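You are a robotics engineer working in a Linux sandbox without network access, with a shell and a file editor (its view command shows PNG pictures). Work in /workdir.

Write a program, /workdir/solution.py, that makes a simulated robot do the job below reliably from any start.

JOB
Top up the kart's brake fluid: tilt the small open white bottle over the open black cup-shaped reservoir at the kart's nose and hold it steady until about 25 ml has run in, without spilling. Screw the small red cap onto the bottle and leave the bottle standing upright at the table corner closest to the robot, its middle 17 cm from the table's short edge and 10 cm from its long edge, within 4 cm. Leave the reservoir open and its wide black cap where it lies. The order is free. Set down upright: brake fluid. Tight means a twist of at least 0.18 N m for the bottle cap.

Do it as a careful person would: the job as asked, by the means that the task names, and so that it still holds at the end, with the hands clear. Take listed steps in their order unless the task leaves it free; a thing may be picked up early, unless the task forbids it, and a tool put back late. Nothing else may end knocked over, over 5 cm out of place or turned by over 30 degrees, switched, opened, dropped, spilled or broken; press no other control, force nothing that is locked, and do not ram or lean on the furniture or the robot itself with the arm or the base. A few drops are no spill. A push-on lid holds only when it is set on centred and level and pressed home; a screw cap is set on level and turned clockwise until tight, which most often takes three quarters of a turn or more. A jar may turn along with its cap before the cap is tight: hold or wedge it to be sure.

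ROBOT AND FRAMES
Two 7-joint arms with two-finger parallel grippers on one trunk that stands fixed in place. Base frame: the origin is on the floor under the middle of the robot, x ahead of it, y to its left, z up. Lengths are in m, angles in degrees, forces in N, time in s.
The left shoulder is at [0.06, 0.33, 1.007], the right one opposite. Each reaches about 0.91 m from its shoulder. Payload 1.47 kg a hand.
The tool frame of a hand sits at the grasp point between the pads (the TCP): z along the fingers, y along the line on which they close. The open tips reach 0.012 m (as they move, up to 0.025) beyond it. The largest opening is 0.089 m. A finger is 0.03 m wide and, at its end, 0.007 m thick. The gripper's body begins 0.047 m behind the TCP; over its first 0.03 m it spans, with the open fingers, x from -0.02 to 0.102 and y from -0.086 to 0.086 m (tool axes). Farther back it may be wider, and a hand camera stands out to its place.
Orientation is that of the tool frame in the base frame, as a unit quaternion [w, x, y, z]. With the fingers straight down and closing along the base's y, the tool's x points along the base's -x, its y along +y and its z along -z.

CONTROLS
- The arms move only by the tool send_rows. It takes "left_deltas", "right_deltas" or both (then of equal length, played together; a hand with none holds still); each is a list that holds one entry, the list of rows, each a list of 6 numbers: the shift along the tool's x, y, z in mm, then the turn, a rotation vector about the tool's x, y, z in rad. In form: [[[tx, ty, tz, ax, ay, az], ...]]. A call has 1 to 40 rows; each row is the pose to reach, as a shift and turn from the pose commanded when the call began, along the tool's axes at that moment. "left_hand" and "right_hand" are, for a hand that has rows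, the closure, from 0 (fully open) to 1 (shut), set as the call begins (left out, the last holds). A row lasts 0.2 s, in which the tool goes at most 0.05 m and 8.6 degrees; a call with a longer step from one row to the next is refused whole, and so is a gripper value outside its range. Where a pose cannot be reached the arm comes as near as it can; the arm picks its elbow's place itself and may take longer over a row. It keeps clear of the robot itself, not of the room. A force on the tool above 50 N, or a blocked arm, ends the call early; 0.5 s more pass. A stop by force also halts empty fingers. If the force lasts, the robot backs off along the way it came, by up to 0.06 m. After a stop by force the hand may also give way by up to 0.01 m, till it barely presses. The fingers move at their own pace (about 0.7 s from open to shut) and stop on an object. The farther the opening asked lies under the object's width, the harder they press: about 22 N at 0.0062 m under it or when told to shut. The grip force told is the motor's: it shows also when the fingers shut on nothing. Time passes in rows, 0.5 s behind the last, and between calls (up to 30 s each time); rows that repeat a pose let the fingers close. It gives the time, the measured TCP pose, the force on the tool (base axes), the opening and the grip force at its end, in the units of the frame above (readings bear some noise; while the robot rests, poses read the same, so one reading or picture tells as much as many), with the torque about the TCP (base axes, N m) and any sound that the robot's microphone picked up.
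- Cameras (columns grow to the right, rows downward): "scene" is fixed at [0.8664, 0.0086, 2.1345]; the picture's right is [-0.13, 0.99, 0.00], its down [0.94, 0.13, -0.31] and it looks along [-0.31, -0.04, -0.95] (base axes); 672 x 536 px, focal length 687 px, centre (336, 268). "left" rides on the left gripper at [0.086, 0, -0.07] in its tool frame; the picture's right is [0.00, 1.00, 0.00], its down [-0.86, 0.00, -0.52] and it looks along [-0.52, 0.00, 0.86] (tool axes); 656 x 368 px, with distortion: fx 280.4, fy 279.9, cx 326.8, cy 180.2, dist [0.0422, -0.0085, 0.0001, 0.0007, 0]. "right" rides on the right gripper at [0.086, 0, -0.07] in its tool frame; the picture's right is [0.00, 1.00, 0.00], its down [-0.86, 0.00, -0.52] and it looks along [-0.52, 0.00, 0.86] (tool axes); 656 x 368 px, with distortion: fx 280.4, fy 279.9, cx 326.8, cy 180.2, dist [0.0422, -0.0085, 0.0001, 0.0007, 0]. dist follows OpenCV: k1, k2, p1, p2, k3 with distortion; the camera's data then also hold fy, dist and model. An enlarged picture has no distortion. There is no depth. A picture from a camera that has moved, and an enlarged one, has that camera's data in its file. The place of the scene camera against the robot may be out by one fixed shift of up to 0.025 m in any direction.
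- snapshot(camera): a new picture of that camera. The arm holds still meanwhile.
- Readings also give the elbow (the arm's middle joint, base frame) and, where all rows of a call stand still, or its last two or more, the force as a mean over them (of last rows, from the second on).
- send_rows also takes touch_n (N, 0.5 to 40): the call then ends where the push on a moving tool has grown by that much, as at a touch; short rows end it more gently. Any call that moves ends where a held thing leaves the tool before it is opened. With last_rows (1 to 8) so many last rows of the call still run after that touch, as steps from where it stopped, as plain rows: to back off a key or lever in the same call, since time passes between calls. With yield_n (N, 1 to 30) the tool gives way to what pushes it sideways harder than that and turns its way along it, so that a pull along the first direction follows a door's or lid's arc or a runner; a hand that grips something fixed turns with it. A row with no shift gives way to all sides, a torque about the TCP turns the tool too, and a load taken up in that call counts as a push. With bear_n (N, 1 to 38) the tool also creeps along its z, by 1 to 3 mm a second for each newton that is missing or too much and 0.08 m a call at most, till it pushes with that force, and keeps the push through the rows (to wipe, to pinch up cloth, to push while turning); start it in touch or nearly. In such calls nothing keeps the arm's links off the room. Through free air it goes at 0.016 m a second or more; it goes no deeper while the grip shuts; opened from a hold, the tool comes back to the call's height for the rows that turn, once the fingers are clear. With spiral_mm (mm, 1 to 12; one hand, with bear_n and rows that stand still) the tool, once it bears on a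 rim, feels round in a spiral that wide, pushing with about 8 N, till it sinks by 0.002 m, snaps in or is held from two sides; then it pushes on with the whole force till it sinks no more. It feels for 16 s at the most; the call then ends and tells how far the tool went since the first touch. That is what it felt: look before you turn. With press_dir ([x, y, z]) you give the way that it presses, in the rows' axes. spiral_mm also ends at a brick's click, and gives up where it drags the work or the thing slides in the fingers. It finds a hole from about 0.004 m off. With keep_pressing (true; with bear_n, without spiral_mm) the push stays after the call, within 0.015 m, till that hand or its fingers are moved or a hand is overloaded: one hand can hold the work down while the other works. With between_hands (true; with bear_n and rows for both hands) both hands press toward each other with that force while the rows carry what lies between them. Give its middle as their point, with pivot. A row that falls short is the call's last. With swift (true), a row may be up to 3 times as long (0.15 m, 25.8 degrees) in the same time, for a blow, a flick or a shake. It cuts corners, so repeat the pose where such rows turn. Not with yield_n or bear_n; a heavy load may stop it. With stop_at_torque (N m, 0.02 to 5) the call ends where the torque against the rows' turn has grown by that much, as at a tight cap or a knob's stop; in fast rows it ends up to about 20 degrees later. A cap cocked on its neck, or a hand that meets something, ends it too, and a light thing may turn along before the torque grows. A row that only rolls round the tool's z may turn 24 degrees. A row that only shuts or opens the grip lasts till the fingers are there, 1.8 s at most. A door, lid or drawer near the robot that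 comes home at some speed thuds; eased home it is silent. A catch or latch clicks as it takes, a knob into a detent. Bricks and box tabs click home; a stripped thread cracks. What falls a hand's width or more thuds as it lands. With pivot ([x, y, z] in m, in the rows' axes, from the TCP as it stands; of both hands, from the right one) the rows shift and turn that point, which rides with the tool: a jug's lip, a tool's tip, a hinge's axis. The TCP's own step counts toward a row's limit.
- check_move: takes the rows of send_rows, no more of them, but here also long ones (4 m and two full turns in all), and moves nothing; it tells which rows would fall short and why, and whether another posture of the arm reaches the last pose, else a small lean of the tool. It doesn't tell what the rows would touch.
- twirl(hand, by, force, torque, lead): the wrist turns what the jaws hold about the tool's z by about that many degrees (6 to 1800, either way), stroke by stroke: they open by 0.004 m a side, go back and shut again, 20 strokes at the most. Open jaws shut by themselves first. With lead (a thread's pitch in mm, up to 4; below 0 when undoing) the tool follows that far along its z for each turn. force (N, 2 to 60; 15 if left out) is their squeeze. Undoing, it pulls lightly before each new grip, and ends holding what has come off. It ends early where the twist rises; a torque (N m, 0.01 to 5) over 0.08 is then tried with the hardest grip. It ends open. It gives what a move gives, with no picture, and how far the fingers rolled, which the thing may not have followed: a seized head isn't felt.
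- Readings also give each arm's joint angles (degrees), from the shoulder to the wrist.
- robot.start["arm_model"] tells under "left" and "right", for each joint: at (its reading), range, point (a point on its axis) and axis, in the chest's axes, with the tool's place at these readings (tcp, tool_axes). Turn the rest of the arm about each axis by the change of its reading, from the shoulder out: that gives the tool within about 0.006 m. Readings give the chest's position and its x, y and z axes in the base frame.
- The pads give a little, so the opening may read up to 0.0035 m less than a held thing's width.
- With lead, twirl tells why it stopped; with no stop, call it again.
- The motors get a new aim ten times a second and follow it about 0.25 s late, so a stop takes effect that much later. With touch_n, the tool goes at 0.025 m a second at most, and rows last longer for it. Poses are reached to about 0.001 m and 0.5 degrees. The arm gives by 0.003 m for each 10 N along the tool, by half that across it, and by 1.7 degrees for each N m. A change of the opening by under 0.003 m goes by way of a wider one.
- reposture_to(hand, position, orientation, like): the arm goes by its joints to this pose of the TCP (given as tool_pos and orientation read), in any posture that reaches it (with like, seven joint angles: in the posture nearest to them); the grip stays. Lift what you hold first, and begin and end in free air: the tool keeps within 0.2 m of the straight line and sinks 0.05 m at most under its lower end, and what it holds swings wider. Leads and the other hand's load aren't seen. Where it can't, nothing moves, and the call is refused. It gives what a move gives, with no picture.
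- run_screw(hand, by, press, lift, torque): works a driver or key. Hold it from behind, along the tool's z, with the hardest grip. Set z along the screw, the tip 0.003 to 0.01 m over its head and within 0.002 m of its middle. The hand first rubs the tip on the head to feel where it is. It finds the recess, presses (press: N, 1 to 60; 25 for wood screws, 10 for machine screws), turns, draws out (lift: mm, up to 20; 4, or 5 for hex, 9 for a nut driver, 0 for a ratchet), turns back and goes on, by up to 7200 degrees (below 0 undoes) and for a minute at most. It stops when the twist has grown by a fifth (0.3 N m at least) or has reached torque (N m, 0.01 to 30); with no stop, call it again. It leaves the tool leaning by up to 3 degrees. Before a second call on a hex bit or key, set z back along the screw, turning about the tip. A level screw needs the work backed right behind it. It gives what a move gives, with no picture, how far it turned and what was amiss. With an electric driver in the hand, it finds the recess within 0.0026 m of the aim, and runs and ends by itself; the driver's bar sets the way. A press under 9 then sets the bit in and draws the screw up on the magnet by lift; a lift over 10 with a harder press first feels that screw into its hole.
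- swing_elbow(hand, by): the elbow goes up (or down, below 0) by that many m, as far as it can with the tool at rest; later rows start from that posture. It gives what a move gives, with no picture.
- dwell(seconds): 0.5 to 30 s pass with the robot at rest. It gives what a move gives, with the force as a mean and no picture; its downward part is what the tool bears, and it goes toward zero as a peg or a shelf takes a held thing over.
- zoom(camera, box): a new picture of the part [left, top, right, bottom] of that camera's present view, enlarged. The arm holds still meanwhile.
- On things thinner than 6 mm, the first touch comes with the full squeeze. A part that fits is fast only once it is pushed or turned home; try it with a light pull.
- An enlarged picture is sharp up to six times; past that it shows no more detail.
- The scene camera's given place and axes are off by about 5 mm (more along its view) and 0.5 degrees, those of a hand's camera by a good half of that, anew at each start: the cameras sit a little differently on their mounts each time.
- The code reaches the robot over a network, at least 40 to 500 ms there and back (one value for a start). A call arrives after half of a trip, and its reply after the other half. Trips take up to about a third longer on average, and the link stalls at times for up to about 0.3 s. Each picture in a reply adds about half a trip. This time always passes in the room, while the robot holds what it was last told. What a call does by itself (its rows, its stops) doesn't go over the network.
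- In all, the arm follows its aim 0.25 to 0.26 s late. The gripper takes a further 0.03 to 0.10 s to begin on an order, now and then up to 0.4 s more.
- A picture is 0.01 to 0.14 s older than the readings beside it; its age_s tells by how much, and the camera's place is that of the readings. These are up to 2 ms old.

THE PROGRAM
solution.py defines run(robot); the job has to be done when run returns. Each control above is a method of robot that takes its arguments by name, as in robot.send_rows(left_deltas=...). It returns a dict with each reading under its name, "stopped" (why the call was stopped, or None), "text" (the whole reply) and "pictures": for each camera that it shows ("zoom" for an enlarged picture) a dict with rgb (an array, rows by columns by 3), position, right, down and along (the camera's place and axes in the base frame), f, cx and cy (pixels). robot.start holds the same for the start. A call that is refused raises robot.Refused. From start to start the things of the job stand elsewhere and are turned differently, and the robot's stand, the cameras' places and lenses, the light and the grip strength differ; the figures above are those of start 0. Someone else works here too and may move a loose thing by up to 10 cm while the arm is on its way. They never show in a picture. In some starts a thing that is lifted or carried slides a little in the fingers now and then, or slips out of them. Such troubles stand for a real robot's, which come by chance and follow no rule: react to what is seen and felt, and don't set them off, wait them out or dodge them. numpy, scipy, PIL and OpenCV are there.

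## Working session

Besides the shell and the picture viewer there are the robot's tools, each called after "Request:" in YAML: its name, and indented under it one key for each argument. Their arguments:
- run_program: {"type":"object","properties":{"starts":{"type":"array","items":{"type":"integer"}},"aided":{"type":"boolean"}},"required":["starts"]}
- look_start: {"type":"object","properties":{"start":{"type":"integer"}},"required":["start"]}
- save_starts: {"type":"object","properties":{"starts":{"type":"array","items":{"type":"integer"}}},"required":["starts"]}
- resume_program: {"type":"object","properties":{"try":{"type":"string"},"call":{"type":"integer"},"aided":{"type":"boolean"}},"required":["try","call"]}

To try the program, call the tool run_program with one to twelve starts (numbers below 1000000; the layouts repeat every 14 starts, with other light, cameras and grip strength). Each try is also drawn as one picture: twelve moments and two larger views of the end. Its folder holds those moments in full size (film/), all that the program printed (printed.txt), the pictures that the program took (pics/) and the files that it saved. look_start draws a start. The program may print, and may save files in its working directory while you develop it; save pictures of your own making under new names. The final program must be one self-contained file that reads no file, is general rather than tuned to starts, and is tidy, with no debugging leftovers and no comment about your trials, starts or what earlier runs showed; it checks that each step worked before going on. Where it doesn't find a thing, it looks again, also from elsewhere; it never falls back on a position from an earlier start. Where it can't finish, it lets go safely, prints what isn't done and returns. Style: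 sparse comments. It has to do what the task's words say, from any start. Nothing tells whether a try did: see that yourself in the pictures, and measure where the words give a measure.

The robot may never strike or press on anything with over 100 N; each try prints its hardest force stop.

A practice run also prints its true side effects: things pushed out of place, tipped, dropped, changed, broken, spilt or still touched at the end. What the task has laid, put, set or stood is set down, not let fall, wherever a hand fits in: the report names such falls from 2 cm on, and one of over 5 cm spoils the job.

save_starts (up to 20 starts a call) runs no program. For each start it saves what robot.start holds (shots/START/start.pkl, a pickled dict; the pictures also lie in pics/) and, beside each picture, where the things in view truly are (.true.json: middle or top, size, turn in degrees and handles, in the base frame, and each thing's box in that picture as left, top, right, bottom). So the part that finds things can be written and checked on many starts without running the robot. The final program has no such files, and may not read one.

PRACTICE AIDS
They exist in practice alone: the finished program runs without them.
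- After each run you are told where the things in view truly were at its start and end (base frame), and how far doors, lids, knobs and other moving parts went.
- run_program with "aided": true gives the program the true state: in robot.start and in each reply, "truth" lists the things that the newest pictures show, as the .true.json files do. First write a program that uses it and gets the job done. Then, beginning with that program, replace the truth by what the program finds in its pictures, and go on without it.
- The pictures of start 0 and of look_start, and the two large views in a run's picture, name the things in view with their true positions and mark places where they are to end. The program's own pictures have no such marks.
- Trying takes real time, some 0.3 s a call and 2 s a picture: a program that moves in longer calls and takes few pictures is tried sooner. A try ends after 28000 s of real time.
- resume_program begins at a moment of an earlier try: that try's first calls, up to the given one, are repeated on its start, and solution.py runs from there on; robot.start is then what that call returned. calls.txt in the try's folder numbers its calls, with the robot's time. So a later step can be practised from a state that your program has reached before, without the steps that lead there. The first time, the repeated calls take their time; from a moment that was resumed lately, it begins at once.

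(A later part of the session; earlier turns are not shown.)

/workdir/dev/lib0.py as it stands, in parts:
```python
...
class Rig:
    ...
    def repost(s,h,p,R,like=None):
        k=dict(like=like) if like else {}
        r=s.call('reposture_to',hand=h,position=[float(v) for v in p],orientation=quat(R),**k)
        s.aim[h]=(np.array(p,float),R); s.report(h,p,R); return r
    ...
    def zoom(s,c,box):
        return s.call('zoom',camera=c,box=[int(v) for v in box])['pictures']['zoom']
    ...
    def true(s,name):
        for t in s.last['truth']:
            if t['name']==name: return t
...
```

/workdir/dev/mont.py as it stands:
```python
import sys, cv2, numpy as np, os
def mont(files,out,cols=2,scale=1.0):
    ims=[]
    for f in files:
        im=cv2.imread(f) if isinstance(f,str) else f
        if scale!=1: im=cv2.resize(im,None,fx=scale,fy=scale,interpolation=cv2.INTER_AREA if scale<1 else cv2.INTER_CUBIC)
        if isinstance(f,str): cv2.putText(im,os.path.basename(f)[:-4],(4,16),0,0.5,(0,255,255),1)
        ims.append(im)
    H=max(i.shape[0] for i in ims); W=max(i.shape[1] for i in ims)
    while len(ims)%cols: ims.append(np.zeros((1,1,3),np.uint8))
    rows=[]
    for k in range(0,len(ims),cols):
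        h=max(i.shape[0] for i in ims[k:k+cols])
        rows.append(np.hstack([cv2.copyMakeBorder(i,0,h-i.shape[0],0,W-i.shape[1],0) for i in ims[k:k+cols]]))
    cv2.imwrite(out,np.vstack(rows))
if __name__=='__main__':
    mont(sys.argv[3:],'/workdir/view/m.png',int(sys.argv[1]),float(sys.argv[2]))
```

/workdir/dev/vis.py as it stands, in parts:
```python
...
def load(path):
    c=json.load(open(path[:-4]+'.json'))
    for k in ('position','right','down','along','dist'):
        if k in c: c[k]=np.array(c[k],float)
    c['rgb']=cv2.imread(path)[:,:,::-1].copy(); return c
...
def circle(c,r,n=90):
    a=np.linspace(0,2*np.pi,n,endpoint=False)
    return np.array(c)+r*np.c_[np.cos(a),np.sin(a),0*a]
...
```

View /workdir/view/m.png

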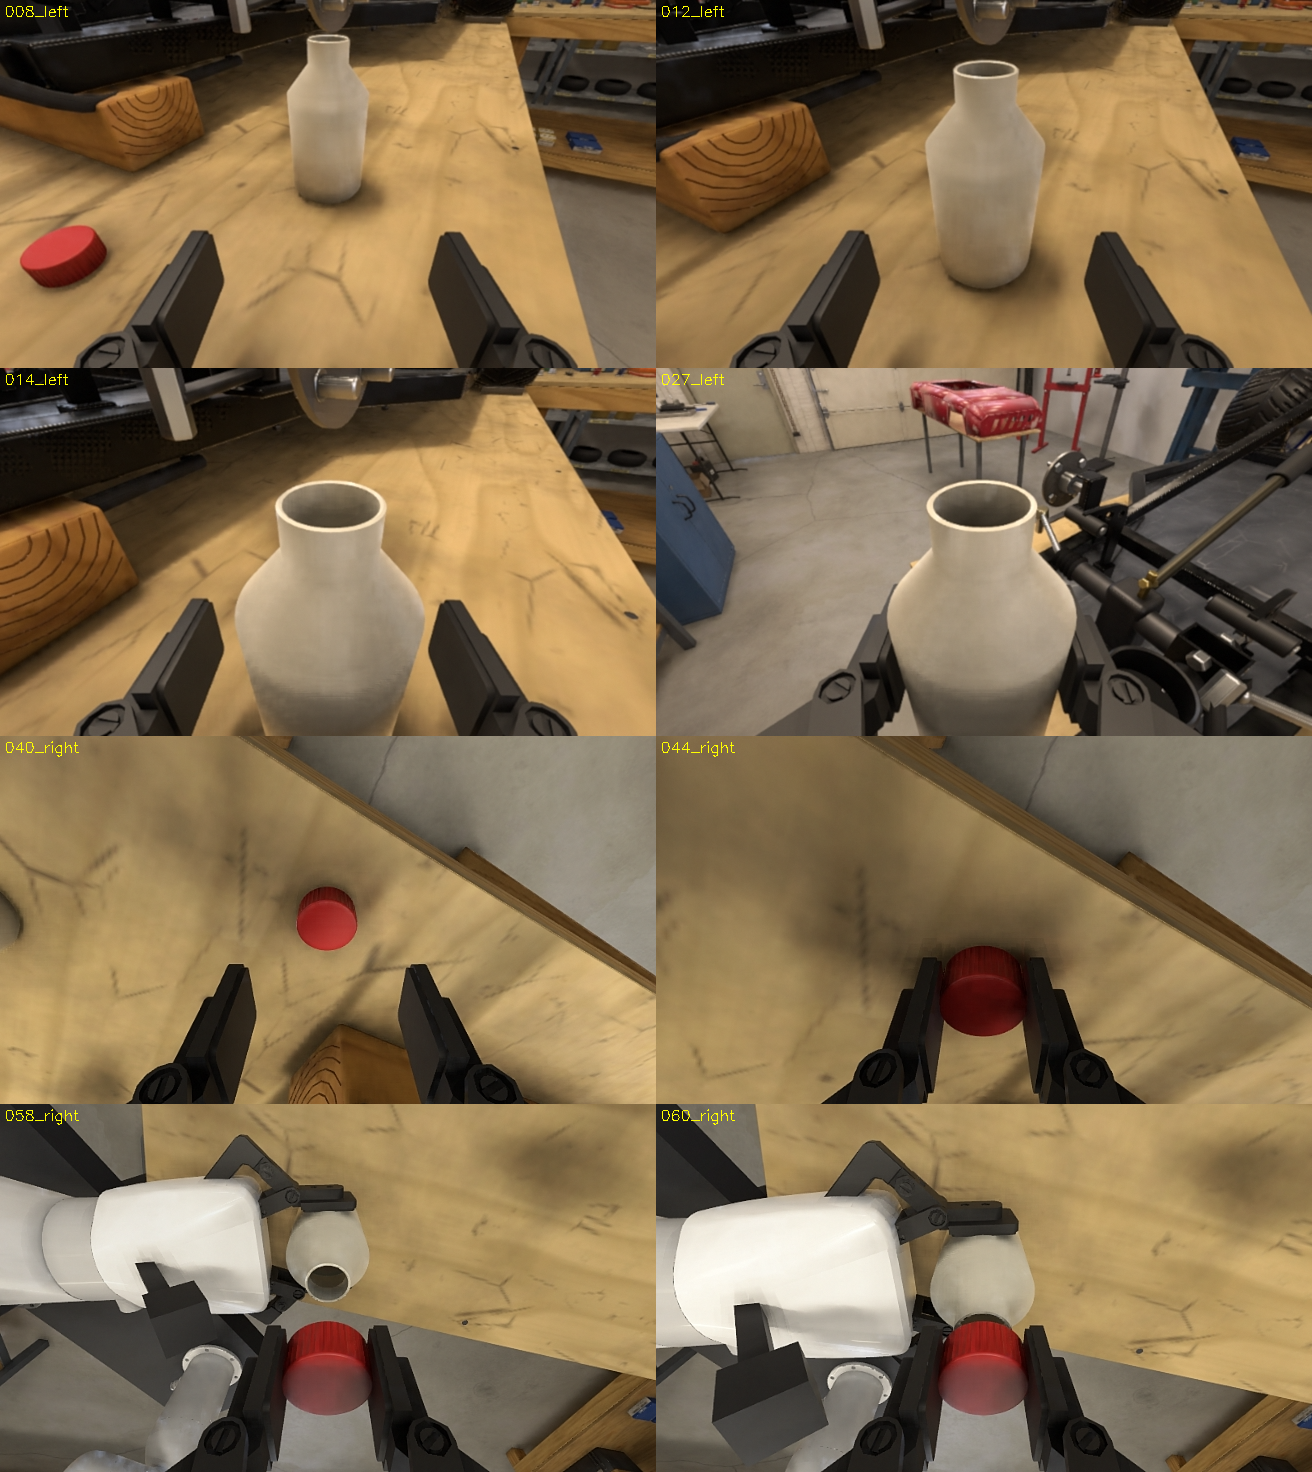

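```bash
cd /workdir; ls runs/006_start0/pics | grep png | tr '\n' ' '; grep -v "^[0-9]* t " runs/006_start0/printed.txt | cut -c1-260 | head -40; python3 - <<'E'
import cv2,glob,numpy as np,sys
sys.path.insert(0,'dev')
from mont import mont
fs=sorted(glob.glob('runs/006_start0/pics/*zoom.png'))
ims=[]
for f in [fs[0]]+fs[-5:]:
    im=cv2.imread(f); im=(255*(im/255.)**0.5).astype(np.uint8); cv2.putText(im,f[-12:],(4,16),0,0.5,(0,255,255),1); ims.append(im)
print(im.shape)
mont(ims,'view/m.png',2,1)
E
```

```text
039_scene.png 048_right.png 049_left.png 050_zoom.png 051_scene.png 053_zoom.png 056_zoom.png 057_left.png 059_zoom.png 063_zoom.png 067_zoom.png 071_zoom.png 075_zoom.png 079_zoom.png 083_zoom.png 086_zoom.png 087_left.png 089_zoom.png 092_zoom.png 093_left.png 099_zoom.png w0 [ 0.025 -0.015 -1.64 ]
58 w [ 0.05  0.01 -1.54] poured 10.193679918450547
61 w [-0.02 -0.06 -1.69] poured -5.096839959225285
64 w [ 0.05 -0.02 -1.61] poured 3.0581039755351487
67 w [-0.03  0.05 -1.59] poured 5.096839959225263
70 w [-0.06  0.01 -1.65] poured -1.019367991845057
73 w [ 0.01 -0.02 -1.61] poured 3.0581039755351487
76 w [ 0.02  0.   -1.6 ] poured 4.077471967380205
79 w [-0.02  0.02 -1.56] poured 8.154943934760434
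82 w [ 0.01  0.07 -1.33] poured 31.600407747196723
end [-5.09   8.94  -7.015] -547.9102956167178
[{'name': 'brake fluid bottle', 'centre': [0.614, 0.29, 1.203], 'size': [0.06, 0.059, 0.12], 'yaw': 64.0, 'tilt': 41, 'foot_top_z': [1.131, 1.276]}, {'name': 'brake fluid reservoir', 'centre': [0.63, 0.226, 1.152], 'size': [0.06, 0.06, 0.062], 'yaw': -45.0, 't
(373, 656, 3)
```

View /workdir/view/m.png

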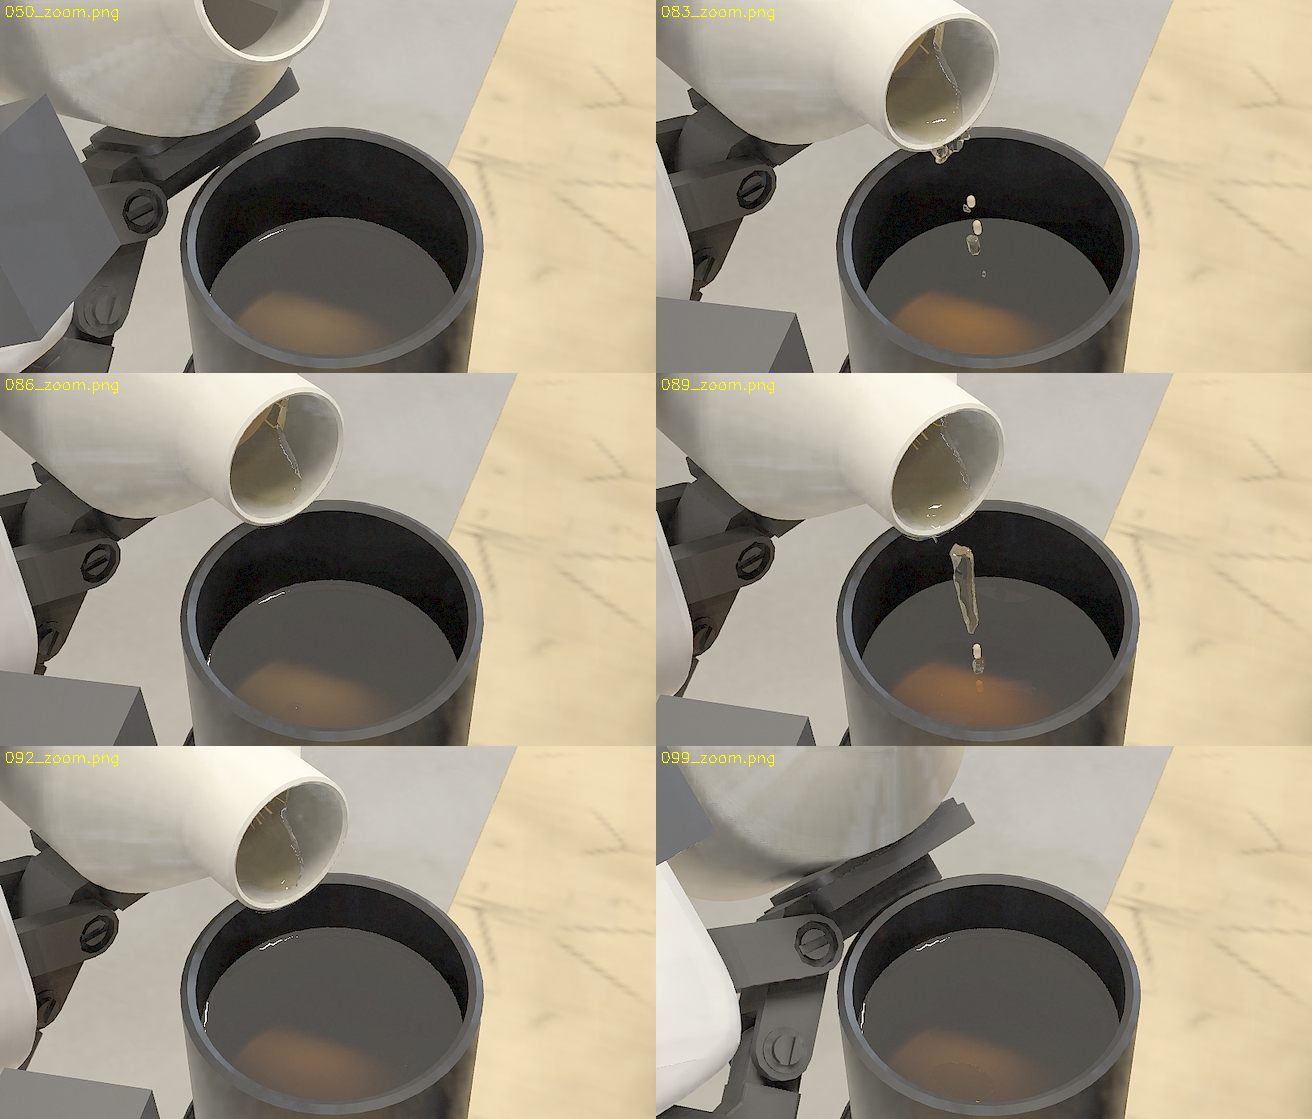

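```bash
mkdir -p /workdir/src; cd /workdir; cat > src/a_geom.py <<'E'
"""Tops up the kart's brake fluid, screws the cap on the bottle and stands it at the table corner.

The left hand holds the bottle from the side. The right hand watches the level in the
reservoir with its camera, then fetches the cap and screws it on.
"""
from collections import namedtuple

import cv2
import numpy as np
from scipy.ndimage import gaussian_filter1d, map_coordinates
from scipy.optimize import least_squares
from scipy.spatial.transform import Rotation

UP = np.array([0.0, 0.0, 1.0])
TABLE_Z = 0.92

# Round things: (height, radius) pairs from foot to top, and the radius of the opening.
Shape = namedtuple("Shape", "profile bore")
BOTTLE = Shape(np.array([[0, 0.0297], [0.082, 0.0297], [0.102, 0.0137], [0.12, 0.0137]]), 0.012)
CAP = Shape(np.array([[0, 0.0175], [0.018, 0.0175]]), 0)
RESERVOIR = Shape(np.array([[-0.035, 0.03], [0, 0.03]]), 0.027)
RIM_Z = TABLE_Z + 0.262


class Failed(Exception):
    pass


def norm(v):
    return float(np.linalg.norm(v))


def unit(v):
    return np.asarray(v, float) / np.linalg.norm(v, axis=-1, keepdims=True)


def heading(yaw):
    return np.array([np.cos(np.radians(yaw)), np.sin(np.radians(yaw)), 0.0])


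def bearing(v):
    return float(np.degrees(np.arctan2(v[1], v[0])))


def angle(a, b):
    return float(np.degrees(np.arccos(np.clip(unit(a) @ unit(b), -1, 1))))


def turn(axis, degrees):
    return Rotation.from_rotvec(unit(axis) * np.radians(degrees)).as_matrix()


def swing(a, b):
    """The shortest rotation that takes direction a to b."""
    return turn(np.cross(a, b), angle(a, b)) if 1e-3 < angle(a, b) else np.eye(3)


def at_height(p, z):
    return np.array([p[0], p[1], z])


def ring(radius, n=48):
    a = np.linspace(0, 2 * np.pi, n, endpoint=False)
    return radius * np.c_[np.cos(a), np.sin(a), np.zeros(n)]


def patch(centre, reach, step):
    """A level disc of points."""
    k = np.arange(-round(reach / step), round(reach / step) + 1) * step
    x, y = np.meshgrid(k, k)
    keep = np.hypot(x, y) <= reach
    return centre + np.c_[x[keep], y[keep], np.zeros(keep.sum())]

E
cat > src/b_vision.py <<'E'

class View:
    """A picture with its camera."""

    def __init__(self, picture):
        self.rgb = np.asarray(picture["rgb"], np.float32)
        self.eye = np.array(picture["position"], float)
        self.axes = np.array([picture[k] for k in ("right", "down", "along")], float)
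        self.focal = np.array([picture["f"], picture.get("fy", picture["f"])], float)
        self.centre = np.array([picture["cx"], picture["cy"]], float) - 0.5
        self.dist = np.array(picture.get("dist", np.zeros(5)), float)
        self.log = np.log(cv2.GaussianBlur(self.rgb, (0, 0), 0.7) + 12)

    def project(self, points):
        d = (np.asarray(points) - self.eye) @ self.axes.T
        xy = d[..., :2] / np.maximum(d[..., 2:], 1e-3)
        r = np.minimum((xy ** 2).sum(-1, keepdims=True), 3)
        k1, k2, _, _, k3 = self.dist
        return self.centre + self.focal * xy * (1 + r * (k1 + r * (k2 + r * k3)))

    def on_plane(self, pixel, z):
        seen = (np.asarray(pixel, float) - self.centre) / self.focal
        xy = cv2.undistortPoints(seen.reshape(1, 1, 2), np.eye(3), self.dist).ravel()
        ray = np.r_[xy, 1] @ self.axes
        return self.eye + ray * (z - self.eye[2]) / ray[2]

    def sees(self, points, margin=0):
        uv = self.project(points)
        return ((uv >= margin) & (uv <= np.array(self.rgb.shape[1::-1]) - 1 - margin)).all(-1)

    def scale(self, point):
        """Pixels a metre at that point."""
        return self.focal[0] / max((point - self.eye) @ self.axes[2], 0.02)

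    def redness(self):
        r, g, b = np.moveaxis(self.log, -1, 0)
        return r - g - np.abs(g - b)


def sample(image, uv):
    if image.ndim == 3:
        return np.stack([sample(image[..., c], uv) for c in range(image.shape[2])], -1)
    return map_coordinates(image, [uv[..., 1], uv[..., 0]], order=1, mode="nearest")


def outline(shape, foot, axis, eye, step=0.004):
    """The visible edges of a round thing: points, and the edges' directions there."""
    frame = swing(UP, axis)
    eye = (eye - foot) @ frame
    heights, radii = shape.profile.T
    slopes = np.diff(radii) / np.diff(heights)
    points, along, faces = [], [], []
    out = ring(1, int(2 * np.pi * radii.mean() / step))
    round_ = np.cross(UP, out)
    for h0, h1, r0, slope in zip(heights, heights[1:], radii, slopes):
        limit = r0 + slope * (eye[2] - h0)
        faces.append(out @ eye > limit)
        if abs(limit) < norm(eye[:2]):
            for side in (-1, 1):
                d = heading(bearing(eye) + side * np.degrees(np.arccos(limit / norm(eye[:2]))))
                h = np.arange(h0 + step / 2, h1, step)[:, None]
                points.append(d * (r0 + slope * (h - h0)) + UP * h)
                along.append(np.tile(unit(UP + d * slope), (len(h), 1)))
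    faces = [np.full(len(out), eye[2] < heights[0])] + faces + [np.full(len(out), eye[2] > heights[-1])]
    for (h, r), below, above in zip(shape.profile, faces, faces[1:]):
        keep = below != above
        points.append(out[keep] * r + UP * h)
        along.append(round_[keep])
    if shape.bore and eye[2] > heights[-1]:
        points.append(out * shape.bore + UP * heights[-1])
        along.append(round_)
    points, along = np.vstack(points), np.vstack(along)
    rays = points[:, None] + unit(eye - points)[:, None] * np.linspace(0.002, 0.12, 40)[:, None]
    solid = np.interp(rays[..., 2], heights, radii, left=0, right=0) - 0.0003
    free = (np.hypot(rays[..., 0], rays[..., 1]) > solid).all(1)
    return foot + points[free] @ frame.T, along[free] @ frame.T


def edge_field(image, blur, floor=0.03):
    """Each pixel's edge direction as a doubled angle; its length nears 1 on a clean edge."""
    gx, gy = (cv2.Sobel(image, cv2.CV_32F, *d, scale=0.125) for d in ((1, 0), (0, 1)))
    xx, yy, xy = (np.atleast_3d(a).mean(-1) for a in (gx * gx, gy * gy, gx * gy))
    field = np.dstack([yy - xx, -2 * xy]) / (xx + yy + floor ** 2)[..., None]
    return cv2.GaussianBlur(field, (0, 0), blur)


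def search(view, shape, places, blur=1.0, tile=0.03):
    """How well the thing's outline matches the picture at each of the places."""
    field = cv2.copyMakeBorder(edge_field(view.log, blur), 1, 1, 1, 1, cv2.BORDER_CONSTANT, value=0)
    scores = np.zeros(len(places))
    tiles = np.unique(np.floor(places / tile), axis=0, return_inverse=True)[1].ravel()
    for t in range(tiles.max() + 1):
        group = places[tiles == t]
        mid = group.mean(0)
        points, along = outline(shape, mid, UP, view.eye)
        d = unit(view.project(points + 1e-4 * along) - view.project(points) + 1e-12)
        doubled = np.c_[d[:, 0] ** 2 - d[:, 1] ** 2, 2 * d[:, 0] * d[:, 1]]
        uv = np.rint(view.project(points + (group - mid)[:, None])) + 1
        u, v = np.moveaxis(np.clip(uv, 0, np.array(field.shape[1::-1]) - 1).astype(int), -1, 0)
        scores[tiles == t] = (field[v, u] * doubled).sum(-1).mean(-1)
    return scores


def peaks(places, scores, count, apart):
    scores = scores.copy()
    for _ in range(count):
        best = int(np.argmax(scores))
        if np.isfinite(scores[best]):
            yield places[best]
        scores[np.linalg.norm(places - places[best], axis=1) < apart] = -np.inf

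E
cat > dev/off.py <<'E'
import sys,glob,json,pickle,numpy as np,cv2,time,types
sys.path.insert(0,'/workdir/dev')
from mont import mont
def lib():
    m=types.ModuleType('S'); src=''.join(open(f).read() for f in sorted(glob.glob('/workdir/src/[a-z]_*.py')))
    open('/tmp/S.py','w').write(src)
    exec(compile(src,'/tmp/S.py','exec'),m.__dict__); return m
S=lib()
np.set_printoptions(precision=4,suppress=True,linewidth=170)
def pic(path):
    c=json.load(open(path[:-4]+'.json')); c['rgb']=cv2.imread(path)[:,:,::-1].copy(); return c
def view(path): return S.View(pic(path))
def truth(n):
    T={}
    for c in ('left','right','scene'):
        for t in json.load(open(f'/workdir/shots/{n}/pics/000_{c}.true.json'))['things']: T[t['name']]=t
    B=np.array(T['brake fluid bottle']['centre']); K=np.array(T['bottle cap']['centre']); R=np.array(T['brake fluid reservoir']['centre'])
    return dict(B=np.r_[B[:2],0.92],K=np.r_[K[:2],0.92],R=np.r_[R[:2],1.182],C=np.r_[R[:2]-[0.349,0.2945],0.92])
def draw(v,sets,scale=3,gamma=1,box=None,col=(0,255,0)):
    im=(255*(v.rgb/255.)**gamma).astype(np.uint8)[:,:,::-1]
    im=cv2.resize(im,None,fx=scale,fy=scale,interpolation=cv2.INTER_CUBIC)
    for P in sets:
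        for u,w in (v.project(P)+0.5)*scale:
            if abs(u)<1e4 and abs(w)<1e4: cv2.circle(im,(int(u),int(w)),1,col,-1)
    if box is not None:
        b=[int(max(0,x*scale)) for x in box]; im=im[b[1]:b[3],b[0]:b[2]]
    return np.ascontiguousarray(im)
E
cat > dev/t1.py <<'E'
from off import *
for n in range(0,80,1):
    v=view(f'/workdir/shots/{n}/pics/000_scene.png'); T=truth(n)
    out=[n]
    for key,shape in (('B',S.BOTTLE),('R',S.RESERVOIR)):
        t=time.time()
        P=S.patch(np.r_[0.55,0,T[key][2]],0.42,0.003)
        s=S.search(v,shape,P,0.8,tile=0.1)
        d=np.linalg.norm(P-T[key],axis=1)
        i=np.argmax(np.where(d<0.04,s,-9)); j=np.argmax(np.where(np.linalg.norm(P-P[i],axis=1)>0.03,s,-9))
        out+=[key,((P[i]-T[key])*1000).round()[:2],round(s[i],2),round(s[j],2),'!!' if s[j]>s[i] else '',round(time.time()-t,1)]
    print(*out)
E
cd dev; python3 t1.py
```

```text
0 B [-3. -2.] 0.69 0.47  3.1 R [-2.  2.] 0.71 0.47  2.1Traceback (most recent call last):
  File "/workdir/dev/t1.py", line 3, in <module>
    v=view(f'/workdir/shots/{n}/pics/000_scene.png'); T=truth(n)
                                                        ~~~~~^^^
  File "/workdir/dev/off.py", line 17, in truth
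    B=np.array(T['brake fluid bottle']['centre']); K=np.array(T['bottle cap']['centre']); R=np.array(T['brake fluid reservoir']['centre'])
                                                              ~^^^^^^^^^^^^^^
KeyError: 'bottle cap'
```

```bash
cd /workdir/dev; python3 - <<'E'
import re
s=open('off.py').read()
s=s.replace("""    B=np.array(T['brake fluid bottle']['centre']); K=np.array(T['bottle cap']['centre']); R=np.array(T['brake fluid reservoir']['centre'])
""","""    R=np.array(T['brake fluid reservoir']['centre']); B=np.array(T['brake fluid bottle']['centre']) if 'brake fluid bottle' in T else truth(n%14)['B']
    K=np.array(T['bottle cap']['centre']) if 'bottle cap' in T else R+[-0.1,-0.134,0]
""")
open('off.py','w').write(s)
E
python3 t1.py
```

```text
0 B [-3. -2.] 0.69 0.47  2.6 R [-2.  2.] 0.71 0.47  2.1
1 B [ 9. 26.] 0.74 0.49  2.3 R [10. 25.] 0.73 0.71  1.9
2 B [-5. -9.] 0.76 0.53  2.3 R [-6. -6.] 0.73 0.57  2.0
3 B [-1.  9.] 0.71 0.57  2.1 R [6. 9.] 0.72 0.49  1.8
4 B [-3. -1.] 0.8 0.46  2.4 R [-3.  0.] 0.72 0.55  1.8
5 B [ 4. -5.] 0.78 0.45  2.3 R [ 7. -5.] 0.69 0.48  1.7
6 B [-4. 12.] 0.76 0.49  2.1 R [-4. 15.] 0.68 0.75 !! 1.9
7 B [-1.  1.] 0.78 0.41  2.5 R [-1.  3.] 0.7 0.72 !! 1.9
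8 B [ 0. 10.] 0.76 0.44  2.4 R [1. 7.] 0.69 0.53  1.7
9 B [-1.  5.] 0.55 0.5  2.1 R [ 2. 10.] 0.72 0.42  1.8
10 B [-11.  -5.] 0.74 0.54  2.1 R [-8. -3.] 0.75 0.7  1.7
11 B [0. 4.] 0.81 0.51  2.2 R [1. 1.] 0.78 0.53  1.9
12 B [ 14. -10.] 0.75 0.46  2.2 R [13. -8.] 0.68 0.71 !! 1.7
13 B [-2.  0.] 0.72 0.52  2.0 R [1. 4.] 0.77 0.6  1.7
14 B [ -6. -11.] 0.72 0.52  2.6 R [-2. -4.] 0.71 0.56  2.8
15 B [ 3. -1.] 0.77 0.48  2.0 R [1. 1.] 0.67 0.67  1.7
16 B [7. 6.] 0.81 0.44  2.2 R [9. 6.] 0.74 0.46  2.0
17 B [-7. 24.] 0.7 0.52  2.7 R [-6. 27.] 0.73 0.69  1.7
18 B [12. -4.] 0.78 0.51  2.4 R [12.  0.] 0.77 0.55  1.9
19 B [ 4. 22.] 0.69 0.49  2.0 R [ 7. 22.] 0.73 0.48  1.7
20 B [-13.   6.] 0.79 0.46  2.1 R [-10.   6.] 0.75 0.64  2.1
21 B [14. -2.] 0.8 0.48  3.3 R [14.  0.] 0.74 0.67  1.9
22 B [3. 7.] 0.71 0.51  2.5 R [4. 7.] 0.78 0.58  1.9
23 B [-4.  8.] 0.63 0.62  2.2 R [-4. 13.] 0.72 0.42  1.9
24 B [10. 10.] 0.76 0.47  2.7 R [10. 12.] 0.7 0.69  1.8
25 B [-12.  -2.] 0.77 0.46  2.4 R [-8.  1.] 0.69 0.48  1.7
26 B [-1. -7.] 0.79 0.5  2.7 R [-5. -2.] 0.69 0.69  1.8
27 B [ 7. 21.] 0.68 0.43  2.6 R [ 7. 25.] 0.73 0.57  2.3
28 B [-12.  -2.] 0.73 0.52  2.8 R [-11.   2.] 0.74 0.51  2.7
29 B [ -9. -13.] 0.73 0.52  3.3 R [-8. -5.] 0.76 0.69  2.9
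30 B [-2.  9.] 0.78 0.47  3.1 R [-3.  9.] 0.72 0.44  2.5
31 B [11. -6.] 0.77 0.55  3.6 R [12.  0.] 0.62 0.52  3.0
32 B [ 6. -7.] 0.78 0.51  3.7 R [ 9. -3.] 0.71 0.5  2.7
33 B [-8.  7.] 0.74 0.5  3.7 R [-5. 10.] 0.69 0.61  2.8
34 B [2. 0.] 0.74 0.46  3.1 R [2. 0.] 0.7 0.6  2.5
35 B [14.  4.] 0.76 0.51  3.6 R [11.  9.] 0.76 0.65  2.9
36 B [-3. -2.] 0.68 0.58  3.3 R [1. 1.] 0.76 0.45  3.0
37 B [-1. -7.] 0.57 0.52  3.5 R [-1. -5.] 0.79 0.45  2.9
38 B [ 7. -8.] 0.78 0.43  3.0 R [ 7. -3.] 0.68 0.64  2.5
39 B [-3. 10.] 0.76 0.43  3.2 R [ 1. 16.] 0.7 0.71 !! 2.7
40 B [-1.  8.] 0.77 0.53  3.3 R [ 1. 16.] 0.68 0.72 !! 2.7
41 B [-11.  -9.] 0.75 0.52  2.6 R [-8. -8.] 0.75 0.7  2.4
42 B [-6.  7.] 0.81 0.53  2.4 R [-5. 11.] 0.73 0.53  2.3
43 B [ 9. 11.] 0.75 0.52  3.1 R [ 7. 10.] 0.77 0.7  2.6
44 B [-14. -27.] 0.7 0.5  3.2 R [-12. -21.] 0.69 0.5  2.6
45 B [14.  3.] 0.71 0.57  2.7 R [12.  3.] 0.77 0.49  2.7
46 B [-9. -7.] 0.73 0.52  3.0 R [-9.  0.] 0.74 0.56  2.7
47 B [ 7. -5.] 0.75 0.46  2.5 R [ 7. -2.] 0.68 0.56  1.6
48 B [ 5. -6.] 0.78 0.46  2.3 R [ 5. -6.] 0.69 0.72 !! 1.9
49 B [-1. -2.] 0.71 0.62  2.2 R [-1.  0.] 0.76 0.58  2.4
50 B [3. 7.] 0.69 0.45  2.9 R [ 1. 10.] 0.69 0.64  2.5
51 B [-10. -22.] 0.7 0.44  2.8 R [-10. -17.] 0.69 0.74 !! 2.6
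52 B [ -2. -11.] 0.78 0.55  2.8 R [-2. -6.] 0.74 0.7  2.5
53 B [-12.  -5.] 0.81 0.51  2.5 R [-14.  -2.] 0.75 0.65  1.7
54 B [20.  8.] 0.76 0.47  2.6 R [16. 10.] 0.64 0.52  2.3
55 B [ 1. 15.] 0.66 0.48  2.1 R [ 1. 16.] 0.69 0.53  1.7
56 B [  9. -23.] 0.73 0.46  2.3 R [  7. -22.] 0.65 0.48  1.9
57 B [  6. -10.] 0.74 0.48  2.3 R [  7. -11.] 0.71 0.69  2.7
58 B [10. -0.] 0.82 0.46  3.3 R [9. 0.] 0.69 0.51  2.9
59 B [-1.  3.] 0.73 0.54  3.2 R [-3.  6.] 0.76 0.7  3.0
60 B [6. 8.] 0.76 0.52  3.4 R [ 6. 12.] 0.75 0.58  2.7
61 B [7. 4.] 0.74 0.43  3.6 R [10. 10.] 0.72 0.58  2.9
62 B [5. 3.] 0.74 0.5  3.2 R [11.  0.] 0.74 0.56  2.7
63 B [  2. -11.] 0.78 0.46  2.8 R [ 2. -9.] 0.76 0.68  2.4
64 B [ 6. 13.] 0.75 0.48  2.8 R [ 7. 16.] 0.69 0.71 !! 2.1
65 B [-4. -7.] 0.66 0.52  2.7 R [-1. -5.] 0.78 0.4  2.3
66 B [-2. -2.] 0.78 0.6  2.2 R [-2.  0.] 0.75 0.67  1.7
67 B [ 9. -5.] 0.78 0.46  2.3 R [13. -2.] 0.73 0.69  3.0
68 B [-7. -1.] 0.79 0.51  3.0 R [-5.  4.] 0.71 0.51  2.8
69 B [ 1. -6.] 0.66 0.47  3.2 R [ 1. -5.] 0.73 0.6  3.0
70 B [-3. -5.] 0.69 0.53  3.2 R [-2. -1.] 0.78 0.52  2.9
71 B [9. 2.] 0.71 0.58  3.3 R [10.  4.] 0.77 0.53  2.7
72 B [-8. -0.] 0.73 0.54  3.1 R [-6.  0.] 0.69 0.54  2.7
73 B [ 2. -9.] 0.74 0.49  3.2 R [ 3. -6.] 0.69 0.63  2.0
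74 B [-6.  2.] 0.72 0.52  2.0 R [-6.  6.] 0.78 0.63  2.0
75 B [-5.  7.] 0.77 0.57  2.3 R [-2. 10.] 0.66 0.51  2.5
76 B [8. 9.] 0.75 0.47  2.8 R [14. 12.] 0.67 0.72 !! 1.8
77 B [5. 1.] 0.73 0.61  3.3 R [5. 0.] 0.76 0.69  2.2
78 B [-12.   7.] 0.73 0.47  2.9 R [-11.  13.] 0.74 0.59  1.7
79 B [-4. -4.] 0.49 0.59 !! 2.6 R [-1. -5.] 0.76 0.45  2.0
```

```bash
cd /workdir; python3 - <<'E'
s=open('src/b_vision.py').read()
a=s.index('def outline('); b=s.index('def edge_field')
s=s[:a]+'''def outline(shape, foot, axis, eye, step=0.004):
    """The visible edges of a round thing: their points, directions and outward normals."""
    frame = swing(UP, axis)
    eye = (eye - foot) @ frame
    heights, radii = shape.profile.T
    out = ring(1, int(2 * np.pi * radii.mean() / step))
    around = np.cross(UP, out)
    parts, normals = [], [0 * out - UP]
    for h0, h1, r0, slope in zip(heights, heights[1:], radii, np.diff(radii) / np.diff(heights)):
        normals.append(unit(out - slope * UP))
        grazing = (r0 + slope * (eye[2] - h0)) / max(norm(eye[:2]), 1e-6)
        for side in (-1, 1) if abs(grazing) < 1 else ():
            d = heading(bearing(eye) + side * np.degrees(np.arccos(grazing)))
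            h = np.arange(h0 + step / 2, h1, step)[:, None]
            parts.append(np.broadcast_arrays(d * (r0 + slope * (h - h0)) + UP * h, UP + d * slope, d - slope * UP))
    normals.append(0 * out + UP)
    for (h, r), below, above in zip(shape.profile, normals, normals[1:]):
        edge = out * r + UP * h
        keep = ((eye - edge) * below).sum(1) * ((eye - edge) * above).sum(1) < 0
        parts.append((edge[keep], around[keep], (below + above)[keep]))
    if shape.bore and eye[2] > heights[-1]:
        parts.append((out * shape.bore + UP * heights[-1], around, -out))
    points, along, outward = (np.vstack(p) for p in zip(*parts))
    rays = points[:, None] + unit(eye - points)[:, None] * np.linspace(0.002, 0.12, 40)[:, None]
    solid = np.interp(rays[..., 2], heights, radii, left=0, right=0) - 0.0003
    free = (np.hypot(rays[..., 0], rays[..., 1]) > solid).all(1)
    return foot + points[free] @ frame.T, along[free] @ frame.T, outward[free] @ frame.T


def picture_normals(view, points, along, outward):
    uv = view.project(points)
    normal = unit(view.project(points + 1e-4 * along) - uv + 1e-12)[:, ::-1] * [1, -1]
    return normal * np.sign(((view.project(points + 1e-4 * outward) - uv) * normal).sum(1))[:, None]


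'''+s[b:]
a=s.index('def edge_field')
s=s[:a]+'''def edge_field(image, blur, floor=0.03):
    """Each pixel's edge normal as a doubled angle; its length nears 1 on a clean edge."""
    gx, gy = (cv2.Sobel(image, cv2.CV_32F, *d, scale=0.125) for d in ((1, 0), (0, 1)))
    xx, yy, xy = (np.atleast_3d(a).mean(-1) for a in (gx * gx, gy * gy, gx * gy))
    field = np.dstack([xx - yy, 2 * xy]) / (xx + yy + floor ** 2)[..., None]
    return cv2.copyMakeBorder(cv2.GaussianBlur(field, (0, 0), blur), 1, 1, 1, 1, cv2.BORDER_CONSTANT, value=0)


def search(view, shape, places, step, axis=UP):
    """How well the thing's outline matches the picture at each of the places, which lie step apart."""
    mid = places.mean(0)
    field = edge_field(view.log, max(0.7, 0.4 * step * view.scale(mid)))
    scores = np.zeros(len(places))
    tiles = np.unique(np.floor(places / (0.1 * norm(mid - view.eye))), axis=0, return_inverse=True)[1].ravel()
    for tile in range(tiles.max() + 1):
        group = places[tiles == tile]
        points, along, outward = outline(shape, group.mean(0), axis, view.eye)
        if len(points):
            nx, ny = picture_normals(view, points, along, outward).T
            uv = np.rint(view.project(points + (group - group.mean(0))[:, None])) + 1
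            u, v = np.moveaxis(np.clip(uv, 0, np.array(field.shape[1::-1]) - 1).astype(int), -1, 0)
            scores[tiles == tile] = (field[v, u] * np.c_[nx * nx - ny * ny, 2 * nx * ny]).sum(-1).mean(-1)
    return scores


def peaks(places, scores, count, apart):
    scores = scores.copy()
    for _ in range(count):
        best = int(np.argmax(scores))
        if np.isfinite(scores[best]):
            yield places[best]
        scores[np.linalg.norm(places - places[best], axis=1) < apart] = -np.inf


Fit = namedtuple("Fit", "foot axis quality")


def fit(view, image, shape, foot, axis=UP, slack=(0.02, 0.02, 0.001), lean=0.001, reach=0.004, signed=True):
    """Draws the outline onto the edges of a one-channel image in which the thing is bright (if signed).

    slack (m) and lean (rad) tell how far the place and the axis may be from the given ones.
    """
    trust = 1 / np.r_[slack, lean, lean, lean]
    moved = np.zeros(6)
    mid = shape.profile[:, 0].mean()
    centre, quality = foot + axis * mid, 0.0
    scale = view.scale(centre)
    grain = max(0.6, 0.00025 * scale)
    for span in np.geomspace(max(reach * scale, 4 * grain), 3 * grain, 6):
        points, along, outward = outline(shape, centre - axis * mid, axis, view.eye, 0.0015)
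        seen = view.sees(points, 3)
        if seen.sum() < 20:
            return Fit(foot, axis, 0.0)
        points, normal = points[seen], picture_normals(view, points, along, outward)[seen]
        uv = view.project(points)
        t = np.linspace(-span, span, 41)
        strips = sample(image, uv[:, None] + normal[:, None] * t[:, None])
        drop = -gaussian_filter1d(strips, max(grain / (t[1] - t[0]), 0.7), axis=1, order=1, mode="nearest")
        drop = (drop if signed else np.abs(drop)) * grain / (t[1] - t[0])
        best = np.argmax((drop * (1 - 0.5 * (t / span) ** 2))[:, 1:-1], axis=1) + 1
        a, b, c = (drop[np.arange(len(uv)), best + k] for k in (-1, 0, 1))
        miss = t[best] + (t[1] - t[0]) * np.clip((a - c) / np.minimum(2 * (a - 2 * b + c), -1e-9), -1, 1)
        strength = np.clip(b / 0.04, 0, 1) ** 2
        motions = [np.eye(3)[k] for k in range(3)] + [np.cross(np.eye(3)[k], points - centre) for k in range(3)]
        jacobian = np.array([((view.project(points + 1e-5 * m) - uv) * normal).sum(1) / 1e-5 for m in motions]).T
        change = np.zeros(6)
        for width in np.geomspace(span, max(grain, span / 4), 6):
            w = strength / (1 + ((miss - jacobian @ change) / width) ** 2) ** 2 / (3 * grain) ** 2
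            change = np.linalg.solve(jacobian.T * w @ jacobian + np.diag(trust ** 2),
                                     jacobian.T * w @ miss - trust ** 2 * moved)
        moved += change
        centre, axis = centre + change[:3], Rotation.from_rotvec(change[3:]).apply(axis)
        quality = float(np.mean(np.sqrt(strength) * (np.abs(miss - jacobian @ change) < 1.5 * grain)))
    return Fit(centre - axis * mid, axis, quality)


class Table:
    """The table corner nearest the robot, from a picture that looks down on it."""

    def __init__(self, view):
        cell = 0.004
        x, y = np.meshgrid(np.arange(0, 1.2, cell), np.arange(-0.8, 0.8, cell), indexing="ij")
        grid = np.dstack([x, y, np.full(x.shape, TABLE_Z)])
        r, g, b = np.moveaxis(sample(view.log, view.project(grid)), -1, 0)
        wood = view.sees(grid) & (g - b > 0.22) & (r - g > 0) & (r - g < g - b)
        if wood.sum() < 3000:
            raise Failed("the table is not in view")
        wood &= g > np.median(g[wood]) - 0.4
        wood = cv2.morphologyEx(wood.astype(np.uint8), cv2.MORPH_OPEN, np.ones((3, 3)))
        border = max(cv2.findContours(wood, cv2.RETR_EXTERNAL, cv2.CHAIN_APPROX_NONE)[0], key=cv2.contourArea)
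        border = grid[border[:, 0, 1], border[:, 0, 0]]
        nearest = border[np.argmin(np.hypot(border[:, 0], border[:, 1]))]
        border = border[np.linalg.norm(border - nearest, axis=1) < 0.45]
        support = 0
        for yaw in np.arange(-110, 20, 0.5):
            edges = np.array([heading(yaw), heading(yaw + 90)])
            depth = border @ edges.T
            low = np.percentile(depth, 8, axis=0)
            count = (np.abs(depth - low) < cell).sum(0).prod()
            if count > support:
                support, self.edges, self.corner = count, edges, at_height(low @ edges, TABLE_Z)
        if support < 600:
            raise Failed("the table's corner is not in view")

    def places(self, z, step, margin=0.0, depth=0.65):
        k = np.arange(-margin, depth, step)
        return at_height(self.corner, z) + np.dstack(np.meshgrid(k, k)).reshape(-1, 2) @ self.edges

    def inset(self, points):
        return ((points - self.corner) @ self.edges.T).min(-1)

'''
open('src/b_vision.py','w').write(s)
s=open('src/a_geom.py').read().replace("from scipy.optimize import least_squares\n","")
open('src/a_geom.py','w').write(s)
E
cat > dev/t2.py <<'E'
from off import *
ims=[]
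for n in range(0,80,1):
    v=view(f'/workdir/shots/{n}/pics/000_scene.png'); T=truth(n)
    t=time.time(); tb=S.Table(v); t=time.time()-t
    P=S.patch(T['B'],0.04,0.003); s=S.search(v,S.BOTTLE,P,0.003); B=P[np.argmax(s)]
    f=S.fit(v,v.log[...,2],S.BOTTLE,B)
    print(n,((tb.corner-T['C'])*1000).round()[:2],((tb.corner-T['C']-(f.foot-T['B']))*1000).round()[:2],round(S.bearing(tb.edges[0]),1),round(t,2),'B',((f.foot-B)*1000).round(1),round(f.quality,2))
E
cd dev; python3 t2.py
```

```text
0 [-3. -5.] [-0. -4.] -45.0 0.12 B [0.2 1.2 0. ] 0.77
1 [11. 24.] [ 3. -2.] -45.0 0.11 B [-0.7  1.   0.1] 0.85
2 [ -6. -13.] [ 1. -4.] -45.0 0.11 B [-0.9 -0.4  0.1] 0.82
3 [-5. 10.] [-4.  3.] -46.0 0.11 B [-1.  -1.5  0.1] 0.79
4 [-2. -1.] [ 2. -2.] -45.0 0.11 B [-0.9  0.2  0.1] 0.78
5 [ 7. -8.] [ 2. -2.] -45.0 0.11 B [-0.8 -0.3  0.1] 0.85
6 [-4.  7.] [ 2. -6.] -45.0 0.11 B [0.2 0.5 0.1] 0.83
7 [-7. -4.] [-4. -5.] -44.5 0.11 B [0.6 0.3 0.1] 0.82
8 [-2. 13.] [-1.  4.] -46.0 0.11 B [-0.9 -0.2  0.1] 0.78
9 [-2.  2.] [-1. -4.] -45.0 0.19 B [-0.5 -0.4  0.1] 0.79
10 [-9. -9.] [ 2. -4.] -45.0 0.18 B [-2.3  0.5  0.1] 0.8
11 [1. 2.] [ 2. -1.] -45.5 0.19 B [-1.1 -0.3  0.1] 0.89
12 [ 11. -12.] [-2. -2.] -45.0 0.17 B [ 0.6 -1.2  0.1] 0.78
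13 [-5. -4.] [-2. -4.] -45.0 0.18 B [-0.2 -0.6  0.1] 0.77
14 [ -7. -13.] [-0. -3.] -45.0 0.16 B [-0.7  1.1  0.1] 0.79
15 [ 1. -2.] [-2. -0.] -45.0 0.11 B [-0.  -2.2  0.1] 0.81
16 [4. 4.] [-2. -1.] -45.0 0.11 B [ 0.2 -0.9  0.1] 0.82
17 [-12.  21.] [-3. -3.] -45.0 0.11 B [-2.7 -0.4  0.1] 0.72
18 [10. -5.] [-3.  0.] -45.0 0.11 B [0.9 0.2 0.1] 0.8
19 [-7. 10.] [-10. -13.] -45.0 0.11 B [0.1 1.1 0.1] 0.8
20 [-12.   3.] [ 1. -3.] -45.0 0.11 B [-1.2 -0.4  0.1] 0.85
21 [12. -5.] [-2. -2.] -45.0 0.1 B [-1.3 -0.3  0.1] 0.78
22 [2. 7.] [ 1. -0.] -45.5 0.11 B [-2.6  1.3  0. ] 0.66
23 [-10.   2.] [-4. -6.] -44.5 0.11 B [-2.6 -1.7 -0. ] 0.63
24 [11. 11.] [ 3. -1.] -45.0 0.1 B [-1.3 -0.7  0.1] 0.79
25 [-9. -4.] [ 2. -3.] -45.0 0.11 B [0.7 1.1 0.2] 0.83
26 [ 1. -6.] [ 2. -0.] -45.0 0.11 B [-0.7 -0.1  0.1] 0.73
27 [ 3. 20.] [-4. -1.] -45.0 0.1 B [-2.5  2.6  0.1] 0.7
28 [-17.  -9.] [-5. -5.] -44.5 0.12 B [ 0.2 -0.6  0.1] 0.78
29 [-17. -16.] [-6. -3.] -45.0 0.1 B [-2.1 -1.7  0.1] 0.79
30 [-2.  7.] [ 1. -2.] -45.0 0.11 B [-0.4 -0.1  0.1] 0.79
31 [10. -9.] [-0. -3.] -45.0 0.11 B [-1.6 -0.4  0.1] 0.84
32 [ 6. -9.] [-0. -2.] -45.0 0.1 B [0.3 1.3 0.1] 0.81
33 [-8.  4.] [ 0. -4.] -44.5 0.1 B [-2.8  1.3  0.1] 0.76
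34 [ 4. -5.] [ 3. -6.] -45.0 0.11 B [-1.6  0.8  0.1] 0.76
35 [10. -3.] [-2. -7.] -44.5 0.1 B [-0.3  1.   0.1] 0.73
36 [-5. -0.] [-0.  3.] -46.0 0.12 B [-2.  -0.2 -0. ] 0.79
37 [ -2. -10.] [-0. -2.] -45.0 0.12 B [-1.9  0.4  0. ] 0.6
38 [ 7. -9.] [-0. -3.] -45.0 0.12 B [ 1.  -1.   0.1] 0.81
39 [-1.  4.] [ 1. -7.] -44.0 0.11 B [ 0.5 -0.8  0.1] 0.78
40 [-2.  4.] [-0. -5.] -44.5 0.15 B [-1.6 -0.2  0.1] 0.86
41 [-13. -12.] [-1. -2.] -45.0 0.13 B [-0.4 -1.   0.1] 0.75
42 [-9.  5.] [-3. -1.] -45.0 0.11 B [ 0.1 -0.3  0.1] 0.81
43 [ 9. 10.] [ 2. -1.] -45.0 0.11 B [0.7 1.1 0.1] 0.79
44 [-14. -29.] [ 1. -3.] -45.0 0.1 B [0.2 0.2 0. ] 0.76
45 [16.  1.] [ 5. -1.] -45.0 0.11 B [-0.5 -1.1  0. ] 0.78
46 [-14.  -9.] [-2.  0.] -45.5 0.12 B [-2.5  0.2  0.1] 0.75
47 [  5. -11.] [-0. -4.] -44.5 0.15 B [-0.6 -0.8  0.1] 0.75
48 [ 4. -8.] [-1.  1.] -45.5 0.13 B [-1.   0.4  0.1] 0.81
49 [-4. -5.] [-2. -3.] -45.0 0.11 B [-1.9  0.4  0.1] 0.74
50 [1. 7.] [ 1. -1.] -45.5 0.11 B [0.6 2.1 0.1] 0.76
51 [-12. -24.] [-2. -2.] -45.0 0.11 B [ 1.6 -1.5  0.1] 0.75
52 [ -1. -13.] [2. 0.] -45.0 0.13 B [ 0.1 -1.6  0.1] 0.77
53 [-11. -10.] [ 1. -5.] -45.0 0.1 B [-0.3  0.2  0.1] 0.84
54 [19.  3.] [ 2. -3.] -44.5 0.1 B [-0.6  0.4  0.1] 0.86
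55 [ 1. 10.] [-0. -5.] -45.0 0.1 B [-1.8  2.9  0.1] 0.79
56 [  9. -30.] [-1. -5.] -44.5 0.1 B [ 1.4 -0.8  0.1] 0.77
57 [  7. -12.] [-0. -0.] -45.0 0.11 B [ 1.4 -0.4  0.1] 0.79
58 [10. -1.] [-1. -2.] -45.0 0.11 B [1.6 0.3 0.1] 0.75
59 [-4.  1.] [ 0. -3.] -45.0 0.1 B [-1.3  0.3  0. ] 0.73
60 [4. 4.] [-1. -5.] -44.5 0.1 B [-1.1  0.6  0.1] 0.8
61 [7. 4.] [-0. -1.] -45.0 0.12 B [ 1.3 -2.   0.1] 0.84
62 [9. 4.] [4. 1.] -46.0 0.1 B [-0.9 -0.   0.1] 0.78
63 [  6. -15.] [ 3. -5.] -45.0 0.1 B [-0.5  1.6  0.1] 0.78
64 [ 9. 10.] [ 1. -2.] -45.0 0.12 B [-1.  -0.2  0.1] 0.79
65 [ -4. -12.] [-1. -4.] -45.0 0.11 B [-0.   0.3  0.1] 0.76
66 [-1. -5.] [ 2. -1.] -45.0 0.1 B [-0.1 -1.1  0.1] 0.78
67 [11. -8.] [ 1. -4.] -45.0 0.11 B [1.4 1.4 0.1] 0.8
68 [-9. -4.] [-1. -3.] -45.0 0.11 B [ 1.  -1.2  0.1] 0.88
69 [ -3. -10.] [-2. -6.] -45.0 0.09 B [-1.   1.9  0.1] 0.77
70 [-1. -7.] [ 3. -2.] -45.0 0.11 B [-0.8  0.5  0.1] 0.8
71 [7. 7.] [-1.  5.] -46.0 0.11 B [-0.6 -0.9  0.1] 0.75
72 [-6. -1.] [ 0. -2.] -45.0 0.1 B [-0.3  0.1  0.1] 0.79
73 [ -1. -11.] [-1. -3.] -45.5 0.1 B [-2.8  0.7  0.1] 0.73
74 [-8. -4.] [-2. -6.] -44.5 0.1 B [-0.5  1.4  0.1] 0.72
75 [-7.  6.] [-0. -2.] -45.0 0.11 B [-0.7  1.3  0.1] 0.77
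76 [ 8. 11.] [-1.  2.] -46.0 0.11 B [-0.1  0.1  0.1] 0.85
77 [-51. -64.] [-55. -64.] -43.5 0.11 B [-2.4 -0.3  0.1] 0.78
78 [-17.   4.] [-3. -5.] -44.5 0.1 B [-1.9 -0.   0.1] 0.77
79 [-6. -3.] [0. 4.] -46.0 0.11 B [ 0.  -0.4  0. ] 0.55
```

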